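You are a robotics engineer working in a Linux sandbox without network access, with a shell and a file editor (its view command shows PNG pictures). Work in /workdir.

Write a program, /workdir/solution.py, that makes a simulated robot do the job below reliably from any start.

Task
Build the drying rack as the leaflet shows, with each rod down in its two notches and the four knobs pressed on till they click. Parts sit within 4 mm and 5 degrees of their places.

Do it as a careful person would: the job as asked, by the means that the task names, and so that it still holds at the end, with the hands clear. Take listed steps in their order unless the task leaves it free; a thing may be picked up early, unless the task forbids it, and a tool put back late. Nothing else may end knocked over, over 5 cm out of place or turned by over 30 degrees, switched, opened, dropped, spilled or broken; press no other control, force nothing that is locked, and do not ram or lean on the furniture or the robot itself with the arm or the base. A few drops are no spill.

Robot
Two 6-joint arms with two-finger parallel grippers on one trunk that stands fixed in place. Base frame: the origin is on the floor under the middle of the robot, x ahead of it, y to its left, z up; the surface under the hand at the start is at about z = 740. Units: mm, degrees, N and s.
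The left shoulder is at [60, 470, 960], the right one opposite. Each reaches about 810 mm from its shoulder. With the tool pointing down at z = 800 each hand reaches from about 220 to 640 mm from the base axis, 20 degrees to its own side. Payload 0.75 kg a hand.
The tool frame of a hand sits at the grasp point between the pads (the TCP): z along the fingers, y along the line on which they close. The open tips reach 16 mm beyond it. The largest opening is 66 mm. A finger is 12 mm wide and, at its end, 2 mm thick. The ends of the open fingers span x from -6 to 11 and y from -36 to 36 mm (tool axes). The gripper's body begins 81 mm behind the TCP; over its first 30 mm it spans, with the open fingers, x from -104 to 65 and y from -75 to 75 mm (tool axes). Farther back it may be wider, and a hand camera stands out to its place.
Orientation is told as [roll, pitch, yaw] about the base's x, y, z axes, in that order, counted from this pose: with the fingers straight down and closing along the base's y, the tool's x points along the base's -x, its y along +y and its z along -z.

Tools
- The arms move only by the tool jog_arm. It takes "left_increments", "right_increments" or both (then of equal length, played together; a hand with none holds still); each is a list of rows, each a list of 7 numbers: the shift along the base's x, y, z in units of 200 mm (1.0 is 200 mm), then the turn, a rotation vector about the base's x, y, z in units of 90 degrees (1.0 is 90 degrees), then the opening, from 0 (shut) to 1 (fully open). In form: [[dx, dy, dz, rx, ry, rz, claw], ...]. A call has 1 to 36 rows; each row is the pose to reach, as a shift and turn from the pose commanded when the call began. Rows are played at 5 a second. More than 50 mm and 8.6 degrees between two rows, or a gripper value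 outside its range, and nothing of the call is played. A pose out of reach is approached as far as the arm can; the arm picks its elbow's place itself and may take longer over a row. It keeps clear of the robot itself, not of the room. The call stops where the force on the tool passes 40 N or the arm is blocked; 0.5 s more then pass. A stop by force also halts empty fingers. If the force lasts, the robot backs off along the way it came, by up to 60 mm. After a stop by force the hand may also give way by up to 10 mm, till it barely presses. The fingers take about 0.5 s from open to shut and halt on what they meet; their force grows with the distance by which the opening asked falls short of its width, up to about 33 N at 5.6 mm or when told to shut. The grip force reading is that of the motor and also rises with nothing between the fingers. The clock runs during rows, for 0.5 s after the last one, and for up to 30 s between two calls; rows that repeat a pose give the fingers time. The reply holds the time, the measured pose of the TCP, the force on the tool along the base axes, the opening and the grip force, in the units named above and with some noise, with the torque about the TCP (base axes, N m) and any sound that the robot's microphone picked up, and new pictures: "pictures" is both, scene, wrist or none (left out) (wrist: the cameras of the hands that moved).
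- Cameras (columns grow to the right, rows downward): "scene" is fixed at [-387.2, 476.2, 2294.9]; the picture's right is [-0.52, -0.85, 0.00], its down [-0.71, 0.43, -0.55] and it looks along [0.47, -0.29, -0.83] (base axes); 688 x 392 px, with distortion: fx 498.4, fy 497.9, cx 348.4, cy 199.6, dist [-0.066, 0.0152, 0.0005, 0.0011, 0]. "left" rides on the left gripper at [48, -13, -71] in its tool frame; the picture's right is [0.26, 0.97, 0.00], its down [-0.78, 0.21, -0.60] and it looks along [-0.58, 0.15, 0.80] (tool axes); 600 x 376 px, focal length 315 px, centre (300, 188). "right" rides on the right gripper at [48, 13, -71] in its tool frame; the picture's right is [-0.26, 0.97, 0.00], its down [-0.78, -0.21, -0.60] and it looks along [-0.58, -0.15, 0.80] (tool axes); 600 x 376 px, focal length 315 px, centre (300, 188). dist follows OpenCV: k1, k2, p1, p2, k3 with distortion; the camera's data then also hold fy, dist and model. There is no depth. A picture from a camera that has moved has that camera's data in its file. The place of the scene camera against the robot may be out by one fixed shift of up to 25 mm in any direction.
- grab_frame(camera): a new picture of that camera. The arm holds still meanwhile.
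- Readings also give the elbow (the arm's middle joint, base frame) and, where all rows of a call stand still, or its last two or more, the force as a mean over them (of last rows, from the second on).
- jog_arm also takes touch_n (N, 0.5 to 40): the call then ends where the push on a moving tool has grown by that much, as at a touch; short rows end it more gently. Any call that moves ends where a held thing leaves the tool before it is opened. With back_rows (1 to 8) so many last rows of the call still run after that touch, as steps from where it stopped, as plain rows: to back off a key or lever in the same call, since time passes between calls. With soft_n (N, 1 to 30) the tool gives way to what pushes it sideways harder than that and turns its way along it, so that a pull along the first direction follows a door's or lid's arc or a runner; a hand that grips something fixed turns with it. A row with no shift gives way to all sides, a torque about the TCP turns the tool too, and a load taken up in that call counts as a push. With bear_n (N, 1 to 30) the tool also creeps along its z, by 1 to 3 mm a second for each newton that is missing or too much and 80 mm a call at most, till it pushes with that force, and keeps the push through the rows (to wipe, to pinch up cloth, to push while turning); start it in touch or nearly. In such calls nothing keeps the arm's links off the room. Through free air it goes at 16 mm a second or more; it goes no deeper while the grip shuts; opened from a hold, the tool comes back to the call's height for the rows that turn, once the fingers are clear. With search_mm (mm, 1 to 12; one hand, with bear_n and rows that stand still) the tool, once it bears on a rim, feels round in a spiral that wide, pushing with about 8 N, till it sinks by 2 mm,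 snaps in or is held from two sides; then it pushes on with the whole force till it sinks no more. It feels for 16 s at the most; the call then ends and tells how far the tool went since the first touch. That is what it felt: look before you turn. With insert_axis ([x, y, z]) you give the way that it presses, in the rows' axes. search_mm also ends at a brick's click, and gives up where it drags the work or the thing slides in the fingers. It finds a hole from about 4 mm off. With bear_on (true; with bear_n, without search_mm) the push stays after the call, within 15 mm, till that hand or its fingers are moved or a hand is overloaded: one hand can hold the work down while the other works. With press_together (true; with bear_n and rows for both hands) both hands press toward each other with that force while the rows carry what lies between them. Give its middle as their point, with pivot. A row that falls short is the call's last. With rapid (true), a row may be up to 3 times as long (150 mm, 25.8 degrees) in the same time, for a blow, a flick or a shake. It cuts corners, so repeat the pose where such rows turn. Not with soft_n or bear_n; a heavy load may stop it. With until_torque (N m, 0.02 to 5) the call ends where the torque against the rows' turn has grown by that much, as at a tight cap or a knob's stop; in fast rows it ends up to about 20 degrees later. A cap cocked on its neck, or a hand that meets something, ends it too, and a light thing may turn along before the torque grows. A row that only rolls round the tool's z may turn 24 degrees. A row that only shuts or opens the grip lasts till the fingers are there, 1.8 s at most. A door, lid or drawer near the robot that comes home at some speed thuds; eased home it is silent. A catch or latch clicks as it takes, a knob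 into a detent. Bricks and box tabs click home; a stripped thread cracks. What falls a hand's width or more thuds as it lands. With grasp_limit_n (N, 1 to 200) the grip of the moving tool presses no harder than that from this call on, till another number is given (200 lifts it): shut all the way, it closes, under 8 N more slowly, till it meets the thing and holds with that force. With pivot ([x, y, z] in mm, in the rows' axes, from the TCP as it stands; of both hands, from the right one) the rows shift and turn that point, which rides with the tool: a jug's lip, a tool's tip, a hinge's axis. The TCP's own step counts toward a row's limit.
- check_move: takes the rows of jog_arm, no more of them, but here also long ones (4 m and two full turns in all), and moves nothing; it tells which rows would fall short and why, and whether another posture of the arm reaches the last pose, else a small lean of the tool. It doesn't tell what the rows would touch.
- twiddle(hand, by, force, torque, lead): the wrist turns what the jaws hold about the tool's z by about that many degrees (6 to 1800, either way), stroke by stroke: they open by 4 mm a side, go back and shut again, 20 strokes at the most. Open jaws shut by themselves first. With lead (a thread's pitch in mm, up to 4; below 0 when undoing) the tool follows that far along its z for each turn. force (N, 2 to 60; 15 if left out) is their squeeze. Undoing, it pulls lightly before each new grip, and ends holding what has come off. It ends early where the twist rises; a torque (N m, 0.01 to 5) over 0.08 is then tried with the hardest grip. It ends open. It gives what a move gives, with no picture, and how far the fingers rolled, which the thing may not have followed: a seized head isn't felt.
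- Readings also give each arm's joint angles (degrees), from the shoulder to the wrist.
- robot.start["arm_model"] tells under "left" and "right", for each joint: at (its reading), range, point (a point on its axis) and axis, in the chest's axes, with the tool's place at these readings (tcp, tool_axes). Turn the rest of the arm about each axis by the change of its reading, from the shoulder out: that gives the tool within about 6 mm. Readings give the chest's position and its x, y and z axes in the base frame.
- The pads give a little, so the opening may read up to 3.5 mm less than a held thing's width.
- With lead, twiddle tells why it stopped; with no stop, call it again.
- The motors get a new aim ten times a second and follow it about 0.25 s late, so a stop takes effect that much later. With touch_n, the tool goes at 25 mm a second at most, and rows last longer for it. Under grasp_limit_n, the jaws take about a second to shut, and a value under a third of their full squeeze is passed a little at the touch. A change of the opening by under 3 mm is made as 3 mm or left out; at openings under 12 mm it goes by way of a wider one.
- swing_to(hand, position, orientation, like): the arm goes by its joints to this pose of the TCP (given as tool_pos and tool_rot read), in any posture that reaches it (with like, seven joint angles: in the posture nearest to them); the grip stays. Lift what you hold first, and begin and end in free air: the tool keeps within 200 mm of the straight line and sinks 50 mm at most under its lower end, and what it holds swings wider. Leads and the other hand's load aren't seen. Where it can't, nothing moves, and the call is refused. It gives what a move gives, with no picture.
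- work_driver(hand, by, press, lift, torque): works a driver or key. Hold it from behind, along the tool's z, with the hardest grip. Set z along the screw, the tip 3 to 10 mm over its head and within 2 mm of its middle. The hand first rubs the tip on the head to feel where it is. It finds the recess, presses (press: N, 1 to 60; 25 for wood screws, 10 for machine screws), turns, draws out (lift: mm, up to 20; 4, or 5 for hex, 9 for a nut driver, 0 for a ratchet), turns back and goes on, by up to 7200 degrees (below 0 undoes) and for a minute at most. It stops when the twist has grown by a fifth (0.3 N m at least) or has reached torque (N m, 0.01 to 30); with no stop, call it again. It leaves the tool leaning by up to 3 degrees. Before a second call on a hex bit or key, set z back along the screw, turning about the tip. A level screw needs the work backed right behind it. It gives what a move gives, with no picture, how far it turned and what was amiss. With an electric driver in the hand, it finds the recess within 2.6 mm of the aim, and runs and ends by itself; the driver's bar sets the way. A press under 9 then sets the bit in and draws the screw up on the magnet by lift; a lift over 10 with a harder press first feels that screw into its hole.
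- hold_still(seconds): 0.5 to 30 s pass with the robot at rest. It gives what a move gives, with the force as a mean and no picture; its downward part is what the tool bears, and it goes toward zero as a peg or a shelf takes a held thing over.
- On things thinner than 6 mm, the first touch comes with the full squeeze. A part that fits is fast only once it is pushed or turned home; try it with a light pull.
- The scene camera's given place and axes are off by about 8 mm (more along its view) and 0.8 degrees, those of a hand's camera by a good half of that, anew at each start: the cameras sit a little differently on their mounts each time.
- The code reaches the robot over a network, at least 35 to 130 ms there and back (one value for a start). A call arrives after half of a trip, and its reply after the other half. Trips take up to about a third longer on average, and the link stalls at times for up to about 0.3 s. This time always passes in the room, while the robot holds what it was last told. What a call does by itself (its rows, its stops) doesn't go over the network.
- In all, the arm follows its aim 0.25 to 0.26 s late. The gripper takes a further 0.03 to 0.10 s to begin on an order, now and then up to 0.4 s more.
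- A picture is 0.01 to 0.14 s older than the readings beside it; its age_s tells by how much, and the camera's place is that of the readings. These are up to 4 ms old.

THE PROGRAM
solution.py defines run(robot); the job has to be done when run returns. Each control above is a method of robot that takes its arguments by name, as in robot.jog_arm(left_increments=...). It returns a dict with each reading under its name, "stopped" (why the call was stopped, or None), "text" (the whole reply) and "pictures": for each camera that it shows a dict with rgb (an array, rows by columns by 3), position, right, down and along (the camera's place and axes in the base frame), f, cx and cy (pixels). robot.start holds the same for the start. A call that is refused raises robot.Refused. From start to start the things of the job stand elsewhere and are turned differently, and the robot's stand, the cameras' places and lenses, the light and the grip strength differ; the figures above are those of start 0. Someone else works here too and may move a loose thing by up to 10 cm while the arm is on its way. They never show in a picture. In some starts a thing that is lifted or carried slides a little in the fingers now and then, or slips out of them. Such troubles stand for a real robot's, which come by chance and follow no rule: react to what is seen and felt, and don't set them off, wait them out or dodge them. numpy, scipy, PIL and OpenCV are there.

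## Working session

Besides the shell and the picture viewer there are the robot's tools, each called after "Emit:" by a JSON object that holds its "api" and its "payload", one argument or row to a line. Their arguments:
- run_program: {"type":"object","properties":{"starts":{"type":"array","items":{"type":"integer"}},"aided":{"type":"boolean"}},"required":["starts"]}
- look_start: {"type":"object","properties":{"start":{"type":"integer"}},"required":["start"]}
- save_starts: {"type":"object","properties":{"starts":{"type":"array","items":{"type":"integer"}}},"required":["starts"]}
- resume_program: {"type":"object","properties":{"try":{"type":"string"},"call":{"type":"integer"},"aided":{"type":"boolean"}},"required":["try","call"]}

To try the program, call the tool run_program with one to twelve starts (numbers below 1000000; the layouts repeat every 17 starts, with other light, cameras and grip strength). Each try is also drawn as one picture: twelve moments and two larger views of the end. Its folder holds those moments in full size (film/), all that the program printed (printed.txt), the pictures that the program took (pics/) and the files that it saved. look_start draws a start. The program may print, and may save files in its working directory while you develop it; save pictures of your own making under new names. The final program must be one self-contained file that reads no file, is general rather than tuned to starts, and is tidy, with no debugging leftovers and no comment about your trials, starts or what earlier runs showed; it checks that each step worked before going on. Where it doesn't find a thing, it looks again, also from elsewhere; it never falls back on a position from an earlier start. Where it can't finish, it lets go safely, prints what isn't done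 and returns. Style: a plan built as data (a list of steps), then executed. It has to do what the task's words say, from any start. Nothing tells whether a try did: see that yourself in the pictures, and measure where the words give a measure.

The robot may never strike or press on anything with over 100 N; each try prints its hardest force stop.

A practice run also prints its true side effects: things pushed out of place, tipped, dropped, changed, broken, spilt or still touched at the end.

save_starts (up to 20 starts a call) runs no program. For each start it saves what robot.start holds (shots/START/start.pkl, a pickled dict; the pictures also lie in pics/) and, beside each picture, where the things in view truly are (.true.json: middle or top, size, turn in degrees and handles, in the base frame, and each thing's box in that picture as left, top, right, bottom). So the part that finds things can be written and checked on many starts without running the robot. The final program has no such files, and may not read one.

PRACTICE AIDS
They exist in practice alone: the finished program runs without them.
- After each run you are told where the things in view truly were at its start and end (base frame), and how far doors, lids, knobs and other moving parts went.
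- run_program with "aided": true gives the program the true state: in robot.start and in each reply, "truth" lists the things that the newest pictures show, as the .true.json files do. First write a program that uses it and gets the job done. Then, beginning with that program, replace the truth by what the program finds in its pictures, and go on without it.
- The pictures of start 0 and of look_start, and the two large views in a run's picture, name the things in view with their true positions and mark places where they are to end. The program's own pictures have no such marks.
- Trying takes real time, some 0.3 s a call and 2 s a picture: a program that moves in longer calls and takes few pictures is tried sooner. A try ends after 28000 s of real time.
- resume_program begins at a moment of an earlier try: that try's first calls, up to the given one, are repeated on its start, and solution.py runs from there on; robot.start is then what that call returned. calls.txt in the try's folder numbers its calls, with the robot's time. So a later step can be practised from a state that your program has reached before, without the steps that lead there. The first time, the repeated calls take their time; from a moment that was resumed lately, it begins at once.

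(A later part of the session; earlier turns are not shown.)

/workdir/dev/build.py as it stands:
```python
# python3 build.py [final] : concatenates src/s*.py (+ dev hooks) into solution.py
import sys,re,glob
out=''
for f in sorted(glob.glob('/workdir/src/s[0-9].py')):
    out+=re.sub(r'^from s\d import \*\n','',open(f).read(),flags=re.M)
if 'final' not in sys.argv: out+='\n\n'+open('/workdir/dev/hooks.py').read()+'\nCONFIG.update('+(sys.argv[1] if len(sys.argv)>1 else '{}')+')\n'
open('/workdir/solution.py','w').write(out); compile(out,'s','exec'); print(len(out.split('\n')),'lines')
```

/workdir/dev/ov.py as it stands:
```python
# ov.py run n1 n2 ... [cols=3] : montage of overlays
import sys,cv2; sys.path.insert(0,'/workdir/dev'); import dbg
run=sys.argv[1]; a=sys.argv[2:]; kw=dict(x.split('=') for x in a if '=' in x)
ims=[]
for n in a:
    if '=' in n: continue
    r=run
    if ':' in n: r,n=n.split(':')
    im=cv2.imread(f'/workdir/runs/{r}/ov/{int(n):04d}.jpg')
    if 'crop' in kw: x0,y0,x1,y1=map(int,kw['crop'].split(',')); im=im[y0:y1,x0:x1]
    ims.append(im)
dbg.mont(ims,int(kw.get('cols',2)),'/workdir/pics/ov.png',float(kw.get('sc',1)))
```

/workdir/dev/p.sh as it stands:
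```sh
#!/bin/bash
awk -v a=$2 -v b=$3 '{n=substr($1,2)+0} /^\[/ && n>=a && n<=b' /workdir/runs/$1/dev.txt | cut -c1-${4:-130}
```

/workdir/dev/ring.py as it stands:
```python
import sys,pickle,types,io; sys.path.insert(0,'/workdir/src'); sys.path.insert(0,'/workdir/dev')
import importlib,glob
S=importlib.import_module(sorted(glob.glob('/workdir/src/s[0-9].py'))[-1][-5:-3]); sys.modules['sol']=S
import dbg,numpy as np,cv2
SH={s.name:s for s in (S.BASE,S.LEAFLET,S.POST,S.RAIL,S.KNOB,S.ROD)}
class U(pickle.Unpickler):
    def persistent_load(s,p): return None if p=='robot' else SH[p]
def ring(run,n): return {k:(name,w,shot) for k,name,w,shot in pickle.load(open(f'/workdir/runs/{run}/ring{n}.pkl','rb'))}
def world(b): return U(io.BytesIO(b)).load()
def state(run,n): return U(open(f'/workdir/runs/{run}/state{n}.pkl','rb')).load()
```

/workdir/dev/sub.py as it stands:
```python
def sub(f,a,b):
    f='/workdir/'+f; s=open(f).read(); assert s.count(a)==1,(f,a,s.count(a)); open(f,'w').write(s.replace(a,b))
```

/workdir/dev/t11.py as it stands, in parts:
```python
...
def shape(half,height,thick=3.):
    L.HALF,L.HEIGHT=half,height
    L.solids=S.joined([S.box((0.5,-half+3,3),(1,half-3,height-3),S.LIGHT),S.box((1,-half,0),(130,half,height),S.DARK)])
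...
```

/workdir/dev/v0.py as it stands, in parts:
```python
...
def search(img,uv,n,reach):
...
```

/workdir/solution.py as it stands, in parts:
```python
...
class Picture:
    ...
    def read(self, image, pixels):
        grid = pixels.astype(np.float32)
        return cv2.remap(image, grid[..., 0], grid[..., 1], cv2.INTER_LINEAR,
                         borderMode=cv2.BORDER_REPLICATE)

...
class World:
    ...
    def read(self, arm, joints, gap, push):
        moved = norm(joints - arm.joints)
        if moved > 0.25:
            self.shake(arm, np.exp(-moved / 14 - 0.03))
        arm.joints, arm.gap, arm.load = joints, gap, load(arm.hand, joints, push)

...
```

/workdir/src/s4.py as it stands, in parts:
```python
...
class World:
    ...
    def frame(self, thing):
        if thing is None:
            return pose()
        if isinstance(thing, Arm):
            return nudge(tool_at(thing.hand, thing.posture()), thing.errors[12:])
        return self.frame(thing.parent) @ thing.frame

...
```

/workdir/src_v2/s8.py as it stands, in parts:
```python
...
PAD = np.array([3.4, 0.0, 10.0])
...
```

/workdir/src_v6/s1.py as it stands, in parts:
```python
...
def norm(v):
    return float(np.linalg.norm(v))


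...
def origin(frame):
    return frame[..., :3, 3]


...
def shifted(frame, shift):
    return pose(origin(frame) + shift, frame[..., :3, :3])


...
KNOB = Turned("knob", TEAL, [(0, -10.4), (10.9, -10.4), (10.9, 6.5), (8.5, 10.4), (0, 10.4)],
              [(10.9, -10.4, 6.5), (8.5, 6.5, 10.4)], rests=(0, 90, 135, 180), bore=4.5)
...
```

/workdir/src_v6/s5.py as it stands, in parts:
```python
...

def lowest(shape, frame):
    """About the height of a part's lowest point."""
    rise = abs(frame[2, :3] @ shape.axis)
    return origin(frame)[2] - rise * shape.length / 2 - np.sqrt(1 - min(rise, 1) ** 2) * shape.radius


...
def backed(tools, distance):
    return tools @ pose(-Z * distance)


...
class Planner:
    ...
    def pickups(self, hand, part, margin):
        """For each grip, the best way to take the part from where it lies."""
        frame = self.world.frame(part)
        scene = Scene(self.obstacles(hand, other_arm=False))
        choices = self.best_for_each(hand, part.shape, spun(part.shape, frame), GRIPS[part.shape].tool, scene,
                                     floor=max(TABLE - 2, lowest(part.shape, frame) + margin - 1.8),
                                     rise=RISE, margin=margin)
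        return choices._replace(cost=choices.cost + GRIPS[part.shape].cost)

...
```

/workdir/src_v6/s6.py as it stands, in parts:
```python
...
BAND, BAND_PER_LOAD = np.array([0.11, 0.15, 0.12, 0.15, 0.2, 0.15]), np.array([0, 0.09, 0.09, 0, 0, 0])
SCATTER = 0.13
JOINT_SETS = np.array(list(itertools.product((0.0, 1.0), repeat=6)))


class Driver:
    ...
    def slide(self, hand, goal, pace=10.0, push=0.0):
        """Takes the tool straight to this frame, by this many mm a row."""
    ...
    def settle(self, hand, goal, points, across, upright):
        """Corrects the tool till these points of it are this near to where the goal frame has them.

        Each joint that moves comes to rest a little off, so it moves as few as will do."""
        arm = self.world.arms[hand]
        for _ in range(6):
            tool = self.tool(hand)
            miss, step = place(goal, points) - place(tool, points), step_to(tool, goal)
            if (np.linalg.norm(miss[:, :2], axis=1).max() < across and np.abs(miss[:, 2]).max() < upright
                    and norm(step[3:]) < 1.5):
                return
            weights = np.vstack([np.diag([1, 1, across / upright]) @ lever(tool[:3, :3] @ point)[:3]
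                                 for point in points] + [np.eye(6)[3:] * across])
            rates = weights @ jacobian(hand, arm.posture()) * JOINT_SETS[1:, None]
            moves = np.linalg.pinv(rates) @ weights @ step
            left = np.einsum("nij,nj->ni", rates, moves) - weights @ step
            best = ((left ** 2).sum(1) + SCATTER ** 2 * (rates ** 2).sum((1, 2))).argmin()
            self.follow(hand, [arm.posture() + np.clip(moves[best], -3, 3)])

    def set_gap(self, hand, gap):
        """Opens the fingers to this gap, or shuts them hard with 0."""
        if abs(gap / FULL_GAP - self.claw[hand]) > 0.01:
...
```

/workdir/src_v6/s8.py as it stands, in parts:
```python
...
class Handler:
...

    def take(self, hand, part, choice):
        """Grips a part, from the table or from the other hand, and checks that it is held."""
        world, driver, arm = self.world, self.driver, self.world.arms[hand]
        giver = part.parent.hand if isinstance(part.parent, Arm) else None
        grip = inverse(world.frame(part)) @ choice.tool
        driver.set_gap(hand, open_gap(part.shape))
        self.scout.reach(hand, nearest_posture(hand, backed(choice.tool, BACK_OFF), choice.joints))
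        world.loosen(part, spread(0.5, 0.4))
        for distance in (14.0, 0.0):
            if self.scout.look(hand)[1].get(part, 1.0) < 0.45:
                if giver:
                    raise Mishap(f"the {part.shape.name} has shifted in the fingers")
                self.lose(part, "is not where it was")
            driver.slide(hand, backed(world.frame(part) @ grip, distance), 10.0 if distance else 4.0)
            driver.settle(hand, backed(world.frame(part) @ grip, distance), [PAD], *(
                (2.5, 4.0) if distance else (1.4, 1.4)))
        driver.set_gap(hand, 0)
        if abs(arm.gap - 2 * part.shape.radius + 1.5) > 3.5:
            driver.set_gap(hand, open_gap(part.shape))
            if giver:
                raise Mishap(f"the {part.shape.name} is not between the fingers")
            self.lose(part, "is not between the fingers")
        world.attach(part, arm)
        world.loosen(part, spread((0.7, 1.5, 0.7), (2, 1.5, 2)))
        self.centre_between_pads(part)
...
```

```bash
cd /workdir && dev/p.sh 023_start311 636 668 150 | grep -v "travel\|held" ; for r in runs/023_*; do echo "== $(basename $r) $(grep -c ' STRAIGHTEN ' $r/dev.txt) straighten; last: $(grep -E ' lean ' $r/dev.txt | tail -1 | sed 's/.*TRUE//' | cut -c1-110)"; done
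```

```text
[636 1124s]   look left bas-2:1.00
[636 1124s]  found 0.7s | knob 0.95 [390.2 406.8 749.6] [-8.5 -5.2  0.6]
[636 1124s]    TRUTH | 611: [294.0, 381.0, 751.0] y56.0 t88 | 622: [294.0, 380.0, 791.0] y57.0 t88 | 636: [391.0, 407.0, 751.0] y-53.0 t88
[637 1126s]   jog l 10r [396.2 445.1 787.7] F [ 2.4  1.8 -1. ] gap 66.1 
[638 1127s]   look left kno8:0.77
[639 1129s]   jog l 15r [382.6 398.9 803.1] F [-0.1  0.6  1.2] gap 66.1 
[640 1130s]   look left kno8:1.00
[640 1130s] STUDIED knob [390.4 407.  749.7] [-8.3 -5.5  0.9]
[641 1132s]   jog l 12r [ 333.   468.5 1092.1] F [ 0.5  0.1 -1.8] gap 66.1 
[642 1133s]   look scene bas-2:0.86 lea-1:1.00
[642 1133s] TAKE left knob8 cost 1.2 q [-27.5  25.3 146.9 -52.  -36.7 -13.4] part [390.4 407.  749.7] [-8.3 -5.5  0.9]
[643 1134s]   jog l 3r [ 332.8  468.7 1093.3] F [ 0.8  0.4 -0.5] gap 36.1 
[644 1136s]   jog l 17r [357.4 396.5 793. ] F [-0.2  1.   0.1] gap 36.1 
[645 1137s]   look left kno8:0.98
[646 1138s]   jog l 6r [374.7 405.7 768.8] F [-1.2  0.2  1.7] gap 36.1 
[646 1138s]  settle left miss [ 1.5 -1.6  1.5] [ 0.  -0.2  0.1]
[647 1138s]   look left kno8:0.97
[648 1139s]   jog l 6r [379.9 407.7 761.6] F [-18.4  -0.2  25.1] gap 36.4 
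[649 1140s]   jog l 3r [379.9 407.5 761.4] F [-16.6  -1.   23.9] gap 36.1 
[650 1141s]   jog l 3r [380.1 407.4 761.3] F [-20.1  -0.8  27. ] gap 36.4 
[651 1142s]   jog l 3r [380.  407.3 761.4] F [-17.8   1.8  25.6] gap 36.4 
[652 1143s]   jog l 3r [380.  407.3 761.4] F [-19.1   0.9  25.4] gap 36.7 
[653 1143s]   jog l 3r [380.1 407.3 761.4] F [-20.3   1.1  26. ] gap 36.7 
[654 1144s]   jog l 3r [380.1 407.3 761.4] F [-19.8   2.   25.5] gap 36.7 
[654 1144s]  settle left miss [ 5.  -0.6 -1.7] [-0.9 -0.2  0.3]
[655 1145s]   jog l 3r [383.1 405.1 761.1] F [ 3.3 -1.   3. ] gap 30.0  stopped in row 1 (left hand): the force on the tool passed its limit at 42 N (
[655 1145s] MISHAP the left arm was stopped: stopped in row 1 (left hand): the force on the tool passed its limit at 42 N (the readings are from after
[655 1145s] STEP 11 fit the knob at (-1, 1) base [402.8 -96.5 740. ] sim 1133 robot 1011s
[656 1146s]   swi l 0r [382.4 405.6 760.7] F [-0.2 -0.4 -0.5] gap 21.6 
[657 1147s]   jog l 3r [384.3 403.5 761.8] F [ 1.  -2.  -0.1] gap 35.6 
[658 1149s]   jog l 12r [354.5 394.  793.6] F [ 1.8 -0.6 -3. ] gap 35.8 
[659 1151s]   jog l 16r [ 333.3  469.9 1093.7] F [ 1.  -0.3  0.1] gap 35.8 
[660 1152s]   look scene bas-2:0.85 lea-1:1.00
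[661 1153s]   look scene bas-2:0.86 lea-1:1.00
[661 1153s] TAKE left knob8 cost 1.2 q [-28.4  26.5 147.4 -50.8 -39.8 -15. ] part [390.6 407.2 749.5] [-8.4 -5.4  0.5]
[662 1155s]   jog l 17r [355.3 399.6 792.2] F [0.5 0.3 1.7] gap 35.8 
[663 1155s]   look left kno8:0.99
[664 1156s]   jog l 6r [376.4 408.  769.8] F [-1.1  0.2  2. ] gap 35.8 
[664 1156s]  settle left miss [ 1.2 -1.1  0.7] [-0.  -0.2 -0. ]
[665 1157s]   look left kno8:1.00
[666 1158s]   jog l 6r [383.5 410.7 761.4] F [-15.3  -1.3  18.6] gap 36.1 
[667 1159s]   jog l 3r [383.5 410.7 761.3] F [-15.4  -1.1  19.4] gap 36.4 
[668 1159s]   jog l 3r [383.7 410.7 761.3] F [-14.1  -1.3  17.6] gap 36.4 
== 023_start310 4 straighten; last:  887:[1. 0.] 887:[ 0. -1.] 887:[-1.  1.] 887:[-1.  0.]
== 023_start311 5 straighten; last:  1091:[0. 0.] 1091:[ 0. -2.] 1091:[-1.  1.] 1091:[-1.  1.]
== 023_start312 6 straighten; last:  1082:[1. 0.] 1082:[ 1. -1.] 1082:[0. 0.] 1082:[ 0. -1.]
== 023_start313 4 straighten; last:  863:[0.8 0.4] 863:[ 0.7 -1.5] 863:[-0.7 -0.5] 863:[-0.8 -0.4]
== 023_start314 2 straighten; last:  1071:[1. 1.] 1071:[ 1. -1.] 1071:[-2.  0.] 1071:[-1. -1.]
== 023_start315 5 straighten; last:  869:[0.6 0.1] 869:[0.5 0.8] 869:[1.5 1.3] 869:[0.4 1. ]
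== 023_start316 2 straighten; last:  807:[-1.  0.] 807:[-1.  1.] 807:[1. 0.] 807:[1. 1.]
== 023_start317 5 straighten; last:  894:[0. 0.] 894:[ 0. -1.] 894:[-1.  0.] 894:[-1. -1.]
```

```bash
cd /workdir && dev/p.sh 023_start311 669 684 130 | grep -v "travel\|held"; python3 dev/ov.py 023_start311 640 645 647 665 cols=2 && echo drawn
```

```text
[669 1160s]   jog l 3r [383.7 410.6 761.2] F [-16.9   0.   22.4] gap 36.1 
[670 1161s]   jog l 3r [383.7 410.7 761.1] F [-15.4  -0.1  22.2] gap 36.1 
[671 1162s]   jog l 3r [383.8 410.7 761.1] F [-16.8  -0.3  24.7] gap 36.1 
[672 1162s]   jog l 3r [383.9 410.4 761. ] F [-19.4  -1.1  25.6] gap 36.4 
[672 1162s]  settle left miss [ 3.3  0.5 -1.3] [-1.1 -0.2  0.8]
[673 1164s]   jog l 3r [387.5 412.8 760.2] F [-2.1  1.   2.3] gap 21.0 
[674 1166s]   jog l 7r [388.  413.9 799.9] F [ 1.7 -1.4 -2.4] gap 21.0 
[675 1166s]   look left kno8:1.00
[676 1167s]   look scene bas-2:0.87 lea-1:1.00
[677 1172s]   jog l 25r [319.8  40.6 986.2] F [-2.1  1.9 -0.8] gap 21.0 
[678 1173s]   look left bas-2:1.00 kno8:0.98
[679 1178s]   jog r 16r [ 313.2  -21.1 1015.2] F [-2.  -3.1  0. ] gap 66.1 
[680 1178s]   look right bas-2:0.94 pos2:1.00 pos3:1.00 rai5:1.00 kno8:0.97
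[681 1182s]   jog r 18r [ 261.8   35.  1015.3] F [-0.5 -5.  -1.2] gap 66.1 
[682 1183s]   look right bas-2:0.97 lea-1:0.97 pos1:1.00 rai4:1.00 rai5:0.86 kno8:0.98 rod10:0.88
[683 1185s]   jog l 6r [320.   41.3 974.2] F [ 0.  -0.1  1.3] gap 21.0 
[684 1187s]   jog l 5r [320.1  41.5 969.3] F [0.1 0.1 0.6] gap 21.0 
drawn
```

View /workdir/pics/ov.png

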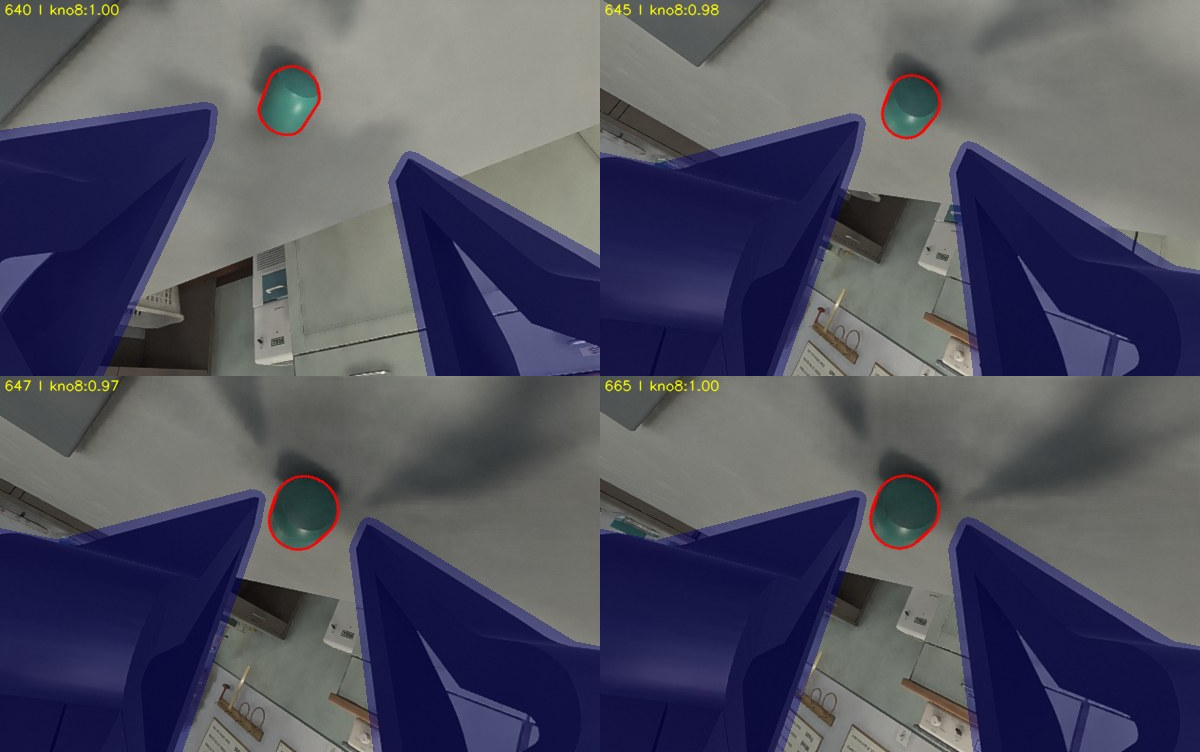

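```bash
cd /workdir && cat > dev/forces.py <<'E'
# forces.py runs... : calls with a force over 11 N outside deliberate pushes
import sys,re,numpy as np,collections
tot=collections.Counter()
for run in sys.argv[1:]:
    ctx=''; hits=collections.OrderedDict()
    for l in open(f'{run}/dev.txt'):
        m=re.search(r'\] (TAKE \w+ [a-z]+|LOWERED|LOWER|PRESS|STRAIGHTENED|STRAIGHTEN|SETDOWN|STEP)',l)
        if m:
            ctx=l.split()[0][1:]+' '+m[1]
            if m[1].startswith('TAKE'):
                z=float(re.search(r'part \[(.*?)\]',l)[1].split()[2]); ctx+=f' z{z:.0f}'; tot[m[1].split()[-1],z<800]+=1
        m=re.search(r'(jog|swi) . \d+r \[(.*?)\] F \[(.*?)\] gap (\S+)',l)
        if m and 'push' not in l:
            F=np.array(m[3].split(),float)
            if np.linalg.norm(F)>12: hits.setdefault(ctx,[]).append((np.linalg.norm(F),l.split()[0][1:],F,m[4]))
    for c,h in hits.items():
        f,n,F,g=max(h,key=lambda x:x[0])
        if 'LOWER' not in c.split(): print(run[-12:],c,f'x{len(h)} at {n}',F.round(0),'gap',g)
print(dict(tot))
E
python3 dev/forces.py runs/018_* runs/019_* runs/023_*
```

```text
018_start104 594 TAKE left knob z752 x4 at 604 [-9.  7. 15.] gap 34.4
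018_start108 240 STEP x3 at 263 [-1.  1. 15.] gap 14.3
019_start204 400 TAKE left knob z750 x3 at 407 [-5.  2. 15.] gap 36.0
023_start311 606 TAKE left knob z749 x7 at 615 [-18.   8.  32.] gap 34.4
023_start311 642 TAKE left knob z750 x7 at 650 [-20.  -1.  27.] gap 36.4
023_start311 661 TAKE left knob z750 x7 at 672 [-19.  -1.  26.] gap 36.4
023_start313 306 TAKE right post z751 x1 at 312 [-5.  1. 13.] gap 30.0
023_start315 680 TAKE right rod z753 x6 at 685 [-4. -2. 15.] gap 25.2
023_start317 842 TAKE right rod z754 x4 at 851 [-1. -2. 17.] gap 25.1
{('post', True): 132, ('post', False): 57, ('rail', True): 66, ('rail', False): 28, ('knob', True): 126, ('knob', False): 56, ('rod', True): 115, ('rod', False): 5}
```

```bash
cd /workdir && python3 - <<'E'
import sys; sys.path.insert(0,'dev')
from sub import sub
sub('src/s5.py','''def lowest(shape, frame):
    """About the height of a part's lowest point."""
    rise = abs''','''def fingers_floor(shape, frame):
    """How low the fingertips may go beside a part: to its underside, but not as far for a knob."""
    if shape is KNOB:
        return origin(frame)[2] - shape.radius + 3.5
    rise = abs''')
sub('src/s5.py','lowest(part.shape, frame) + margin - 1.8','fingers_floor(part.shape, frame) + margin - 1.8')
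sub('src/s6.py','SCATTER = 0.13\n','SCATTER = 0.13\nTOUCH = 12.0\n')
sub('src/s6.py','''        Each joint that moves comes to rest a little off, so it moves as few as will do."""''','''        Each joint that moves comes to rest a little off, so it moves as few as will do. A touch ends it."""''')
sub('src/s6.py','''np.clip(moves[best], -3, 3)])
''','''np.clip(moves[best], -3, 3)])
            if self.force[hand] > TOUCH:
                return
''')
sub('src/s8.py','''    def take(self, hand, part, choice):''','''    def approach(self, hand, goal, pace, across, upright):
        """Brings the open fingers to a frame, or a little over it if their tips touch down."""
        driver = self.driver
        driver.slide(hand, goal, pace)
        for _ in range(3):
            if driver.force[hand] > TOUCH:
                goal = shifted(goal, 1.5 * Z)
            driver.settle(hand, goal, [PAD], across, upright)
            if driver.force[hand] <= TOUCH:
                return

    def take(self, hand, part, choice):''')
sub('src/s8.py','for distance in (14.0, 0.0):','for distance, pace, across, upright in ((14.0, 10.0, 2.5, 4.0), (0.0, 4.0, 1.4, 1.4)):')
sub('src/s8.py','''            driver.slide(hand, backed(world.frame(part) @ grip, distance), 10.0 if distance else 4.0)
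            driver.settle(hand, backed(world.frame(part) @ grip, distance), [PAD], *(
                (2.5, 4.0) if distance else (1.4, 1.4)))
''','''            self.approach(hand, backed(world.frame(part) @ grip, distance), pace, across, upright)
''')
E
grep -n "lowest(" src/*.py dev/m4.py dev/m5.py; ls runs/023_start311/state*; cat dev/m4.py | head -40; python3 dev/build.py "dict(resume='/workdir/runs/023_start311/state655.pkl',last=11,limit=1500)"
```

```text
runs/023_start311/state0.pkl
runs/023_start311/state1069.pkl
runs/023_start311/state159.pkl
runs/023_start311/state215.pkl
runs/023_start311/state250.pkl
runs/023_start311/state284.pkl
runs/023_start311/state335.pkl
runs/023_start311/state374.pkl
runs/023_start311/state427.pkl
runs/023_start311/state43.pkl
runs/023_start311/state494.pkl
runs/023_start311/state532.pkl
runs/023_start311/state549.pkl
runs/023_start311/state623.pkl
runs/023_start311/state655.pkl
runs/023_start311/state716.pkl
runs/023_start311/state759.pkl
runs/023_start311/state801.pkl
runs/023_start311/state85.pkl
runs/023_start311/state857.pkl
runs/023_start311/state870.pkl
runs/023_start311/state976.pkl
# planning feasibility over the 17 layouts, from the truth
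from ring import *
import json,time
b0=state('016_start0',560)
def setup(n):
    b=state('016_start0',560); w=b.world
    st=pickle.load(open(f'/workdir/shots/{n}/start.pkl','rb'))
    for p in w.parts+[w.base,w.leaflet]: p.frame=p.parent=None
    w.cameras['scene'].frame=None
    for a in w.arms.values(): a.joints=S.REST.copy()
    pic=w.develop('scene',st['pictures']['scene']); okb=w.find_base(pic); pic=w.develop('scene',st['pictures']['scene']); okl=w.find_leaflet(pic,0.45)
    T=json.load(open(f'/workdir/shots/{n}/pics/000_scene.true.json'))['things']
    for t in T:
        c=np.array(t['centre']); nm=t['name'].split()[-1]
        if nm=='board': continue
        if nm=='base': w.base.frame=S.pose((*c[:2],740),S.turn(S.Z*(t['yaw']+90))); continue
        sh=SH[nm]; p=next(p for p in w.parts if p.shape is sh and p.frame is None)
        R={'post':S.turn(S.Y*90),'rod':S.turn(S.Y*90),'rail':S.turn(S.Z*90),'knob':S.turn(S.Z*t['yaw'])@S.turn(S.X*t['tilt'])}[nm]
        w.put(p,S.pose(c,R),S.spread(1,1))
    b.fitted={}; return b,okb,okl
if __name__=='__main__':
  for n in map(int,sys.argv[1:]):
    b,okb,okl=setup(n); w=b.world; P=b.planner; out=[]
    for st in S.PLAN:
        if not st.shape: continue
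        parts=w.loose(st.shape)
        if not parts: out.append('none'); continue
        seat=b.seat(st)[0]; goals=S.alike(st.shape,seat); pr,direct=P.prospects(st.hand,parts[0],goals)
        opts=[]
        for p in parts:
            for h in S.HANDS:
                c=P.pickups(h,p,1.5).cost+pr[h]+S.norm(S.origin(p.frame)-S.SHOULDER[h])/1000; opts.append((c.min(),c.argmin(),h,p))
        c,g,h,p=min(opts,key=lambda o:o[0]); m=''
        if np.isfinite(c) and not(h==st.hand and direct[g]==pr[h][g]):
            mt=P.meeting(h,p,S.GRIPS[st.shape].tool[g],pr[S.OTHER[h]]); m='h' if mt else 'H!'
        out.append(f'{st.shape.name[:2]}{c:.0f}{m}')
        w.put(p,S.inverse(w.base.frame)@seat,S.spread(1,1),w.base); b.fitted[st.shape,st.spot]=p
    print(n,okb,okl and S.origin(w.leaflet.frame)[:2].round(),*out,flush=True)
2603 lines
```

Emit:
{"api": "resume_program", "payload": {
  "try": "023_start311",
  "call": 655,
  "aided": true
}}

```text
start 311: the program ran to its end; ended at 1200 s after 39 calls; force stops 1, the hardest at 42 N; side effects: none; picture: runs/024_start311/film.png
truly, at the start (base frame, mm): rack base middle [407.0, -97.0, 760.0], turned -90.0 degrees; rack post middle [305.0, 299.0, 756.0], turned -90.0 degrees; rack post middle [305.0, 249.0, 756.0], turned -90.0 degrees; rack post middle [305.0, 199.0, 756.0], turned -90.0 degrees; rack post middle [305.0, 149.0, 756.0], turned -90.0 degrees; notched rail middle [435.0, 225.0, 758.0], turned 0.0 degrees; notched rail middle [483.0, 225.0, 758.0], turned 0.0 degrees; drying rod middle [375.0, -288.0, 754.0], turned -90.0 degrees; drying rod middle [375.0, -332.0, 754.0], turned -90.0 degrees; drying rod middle [375.0, -376.0, 754.0], turned -90.0 degrees; drying rod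 middle [375.0, -420.0, 754.0], turned -90.0 degrees; drying rod middle [375.0, -464.0, 754.0], turned -90.0 degrees; post knob middle [580.0, 321.0, 750.0], turned -16.0 degrees; post knob middle [715.0, 206.0, 750.0], turned 123.0 degrees; post knob middle [605.0, 213.0, 750.0], turned 25.0 degrees; post knob middle [581.0, 215.0, 753.0], turned -108.0 degrees
truly, at the end (base frame, mm): rack base middle [407.0, -97.0, 760.0], turned -90.0 degrees; rack post middle [317.0, -227.0, 853.0], turned -141.0 degrees; rack post middle [497.0, -226.0, 853.0], turned -179.0 degrees; rack post middle [497.0, 33.0, 853.0], turned -123.0 degrees; rack post middle [316.0, 33.0, 853.0], turned -155.0 degrees; notched rail middle [407.0, -226.0, 928.0], turned -90.0 degrees; notched rail middle [406.0, 33.0, 928.0], turned 90.0 degrees; drying rod middle [375.0, -288.0, 754.0], turned -90.0 degrees; drying rod middle [375.0, -332.0, 754.0], turned -90.0 degrees; drying rod middle [375.0, -376.0, 754.0], turned -90.0 degrees; drying rod middle [375.0, -420.0, 754.0], turned -90.0 degrees; drying rod middle [375.0, -464.0, 754.0], turned -90.0 degrees; post knob middle [317.0, -227.0, 949.0], turned -80.0 degrees; post knob middle [496.0, 33.0, 949.0], turned 92.0 degrees; post knob middle [497.0, -226.0, 949.0], turned 40.0 degrees; post knob middle [316.0, 33.0, 949.0], turned 18.0 degrees
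s not None and PLAN.index(st)>CONFIG['last']: raise SystemError('last step')
                                                                     ^^^^^^^^^^^^^^^^^^^^^^^^^^^^^^
SystemError: last step

calls 694 real 75 robot 73 sim 1199.9
```

```bash
cd /workdir && dev/p.sh 024_start311 656 672 130 | grep -v "travel\|held"; python3 dev/forces.py runs/024_start311; ls shots | tr '\n' ' '; cd dev && (OMP_NUM_THREADS=1 timeout 540 python3 m4.py 0 1 2 3 4 5 6 7 8 > /tmp/m1.txt 2>&1 & OMP_NUM_THREADS=1 timeout 540 python3 m4.py 9 10 11 12 13 14 15 16 > /tmp/m2.txt 2>&1; wait); cat /tmp/m1.txt /tmp/m2.txt | cut -c1-170
```

```text
[656 1s]   swi l 0r [382.5 405.8 760.6] F [-0.3 -0.8  0.1] gap 21.6 
[657 2s]   jog l 3r [384.  403.3 762. ] F [0.5 0.5 0.7] gap 35.6 
[658 4s]   jog l 11r [354.3 394.3 793.6] F [ 0.8 -0.7 -3. ] gap 35.8 
[659 6s]   jog l 16r [ 333.3  470.2 1093. ] F [ 0.4  0.8 -1.4] gap 35.8 
[660 7s]   look scene bas-2:0.87 lea-1:1.00
[661 7s]   look scene bas-2:0.85 lea-1:1.00
[661 8s] TAKE left knob8 cost 1.5 q [-32.7  26.7 140.5 -79.9 -38.   19.1] part [390.6 407.2 749.5] [-8.4 -5.4  0.5]
[662 11s]   jog l 21r [361.5 389.3 793.4] F [ 1.  -0.1  0.9] gap 35.8 
[663 12s]   look left kno8:0.99
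[664 13s]   jog l 6r [380.1 404.  771.2] F [-0.8  1.   1.4] gap 35.8 
[664 13s]  settle left miss [ 0.5 -0.9  0.3] [ 0.  -0.1  0.2]
[665 13s]   look left kno8:0.97
[666 14s]   jog l 6r [387.7 410.  760.5] F [-1.3  0.8  1.1] gap 35.8 
[666 14s]  settle left miss [ 0.5 -0.4 -0.2] [ 0.1 -0.2  0.1]
[667 16s]   jog l 3r [389.1 409.2 760.7] F [-1.1 -0.1  1.3] gap 20.7 
[668 18s]   jog l 7r [388.5 410.  801.5] F [ 2.3 -1.3 -2.8] gap 20.7 
[669 18s]   look left kno8:1.00
[670 19s]   look scene bas-2:0.85 lea-1:1.00
[671 25s]   jog l 28r [321.4  42.1 985.3] F [-3.1  3.3  0.1] gap 20.7 
[672 26s]   look left bas-2:1.00 kno8:1.00
{('knob', True): 1}
0 1 10 11 12 13 14 15 16 2 3 4 5 6 7 8 9 0 True [ 685. -106.] po10h po10h po0 po1 ra10h ra1 kn15h kn16h kn2 kn6 ro1 ro1 ro1 ro1 ro3
1 False [768.  35.] po10h po10h po0 po1 ra10h ra1 kn15h kn16h kn1 kn1 ro1 ro1 ro1 ro1 ro3
2 False [677. -57.] po10h po10h po0 po1 ra10h ra1 kn15h kn14h kn1 kn2 ro1 ro1 ro1 ro1 ro1
3 True [616. -28.] po10h po10h po0 po1 ra10h ra1 kn15h kn13h kn1 kn1 ro1 ro1 ro1 ro1 ro2
4 True [ 596. -129.] po10h po10h po0 po1 ra11h ra1 kn15h kn14h kn1 kn4 ro0 ro0 ro0 ro0 ro1
5 False [634. -90.] po10h po10h po0 po1 ra11h ra1 kn15h kn14h kn1 kn4 ro0 ro0 ro0 ro0 ro2
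6 True [651. -14.] po10h po10h po0 po1 ra10h ra1 kn15h kn14h kn1 kn2 ro0 ro0 ro0 ro0 ro3
7 False [648. -10.] po10h po10h po0 po1 ra11h ra1 kn15h kn14h kn1 kn1 ro0 ro0 ro0 ro0 ro2
8 False [624. -11.] po10h po10h po0 po1 ra10h ra1 kn13h kn13h kn1 kn1 ro1 ro1 ro1 ro1 ro2
9 True [674.  14.] po10h po10h po0 po0 ra10h ra1 kn15h kn14h kn1 kn1 ro1 ro1 ro1 ro1 ro2
10 True [655.   9.] po10h po10h po0 po1 ra11h ra1 kn15h kn14h kn1 kn1 ro0 ro0 ro0 ro0 ro2
11 True [614.  -4.] po10h po10h po0 po1 ra10h ra1 kn13h kn13h kn1 none ro1 ro1 ro1 ro1 ro2
12 True [606.  56.] po10h po10h po0 po0 ra10h ra1 kn15h kn14h kn1 kn1 ro1 ro1 ro1 ro1 ro2
13 True [ 637. -170.] po10h po10h po1 po1 ra11h ra2 kn13h kn17h kn1 kn2 ro0 ro0 ro0 ro0 ro1
14 False [640. -38.] po10h po10h po0 po1 ra10h ra1 kn15h kn14h kn1 kn1 ro0 ro0 ro0 ro0 ro1
15 True [ 671. -117.] po10h po10h po1 po1 ra11h ra1 kn15h kn14h kn3 kn4 ro1 ro0 ro0 ro0 ro2
16 True [632.   1.] po10h po10h po0 po0 ra10h ra1 kn15h kn14h kn1 kn1 ro1 ro1 ro1 ro1 ro1
```

```bash
cd /workdir && python3 dev/build.py final && rm -rf src_v7 && cp -r src src_v7 && python3 - <<'E'
import ast,re,collections
s=open('solution.py').read(); t=ast.parse(s)
defs=set()
for n in ast.walk(t):
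    if isinstance(n,(ast.FunctionDef,ast.ClassDef)): defs.add(n.name)
    if isinstance(n,ast.Name) and isinstance(n.ctx,ast.Store): defs.add(n.id)
    if isinstance(n,ast.Attribute) and isinstance(n.ctx,ast.Store): defs.add(n.attr)
    if isinstance(n,ast.arg): defs.add(n.arg)
c=collections.Counter(re.findall(r'\w+',s))
print('used once:',[d for d in defs if c[d]<2])
print('long lines:',sum(len(l)>120 for l in s.split('\n')))
print([l.strip() for l in s.split('\n') if re.search(r'\bopen\(|truth|pickle|debug|TODO|\bprint\(',l)])
E
ls runs | grep -E "start(49[7-9]|50[0-8])$"
```

```text
2435 lines
used once: ['uncertainty', 'run']
long lines: 0
['print("While letting go:", mishap)', 'print(f"Trying again to {describe(step)}: {mishap}")', 'print("Not done:", "; ".join(map(describe, builder.left_to_do())))', 'print("The rack is built.")']
```

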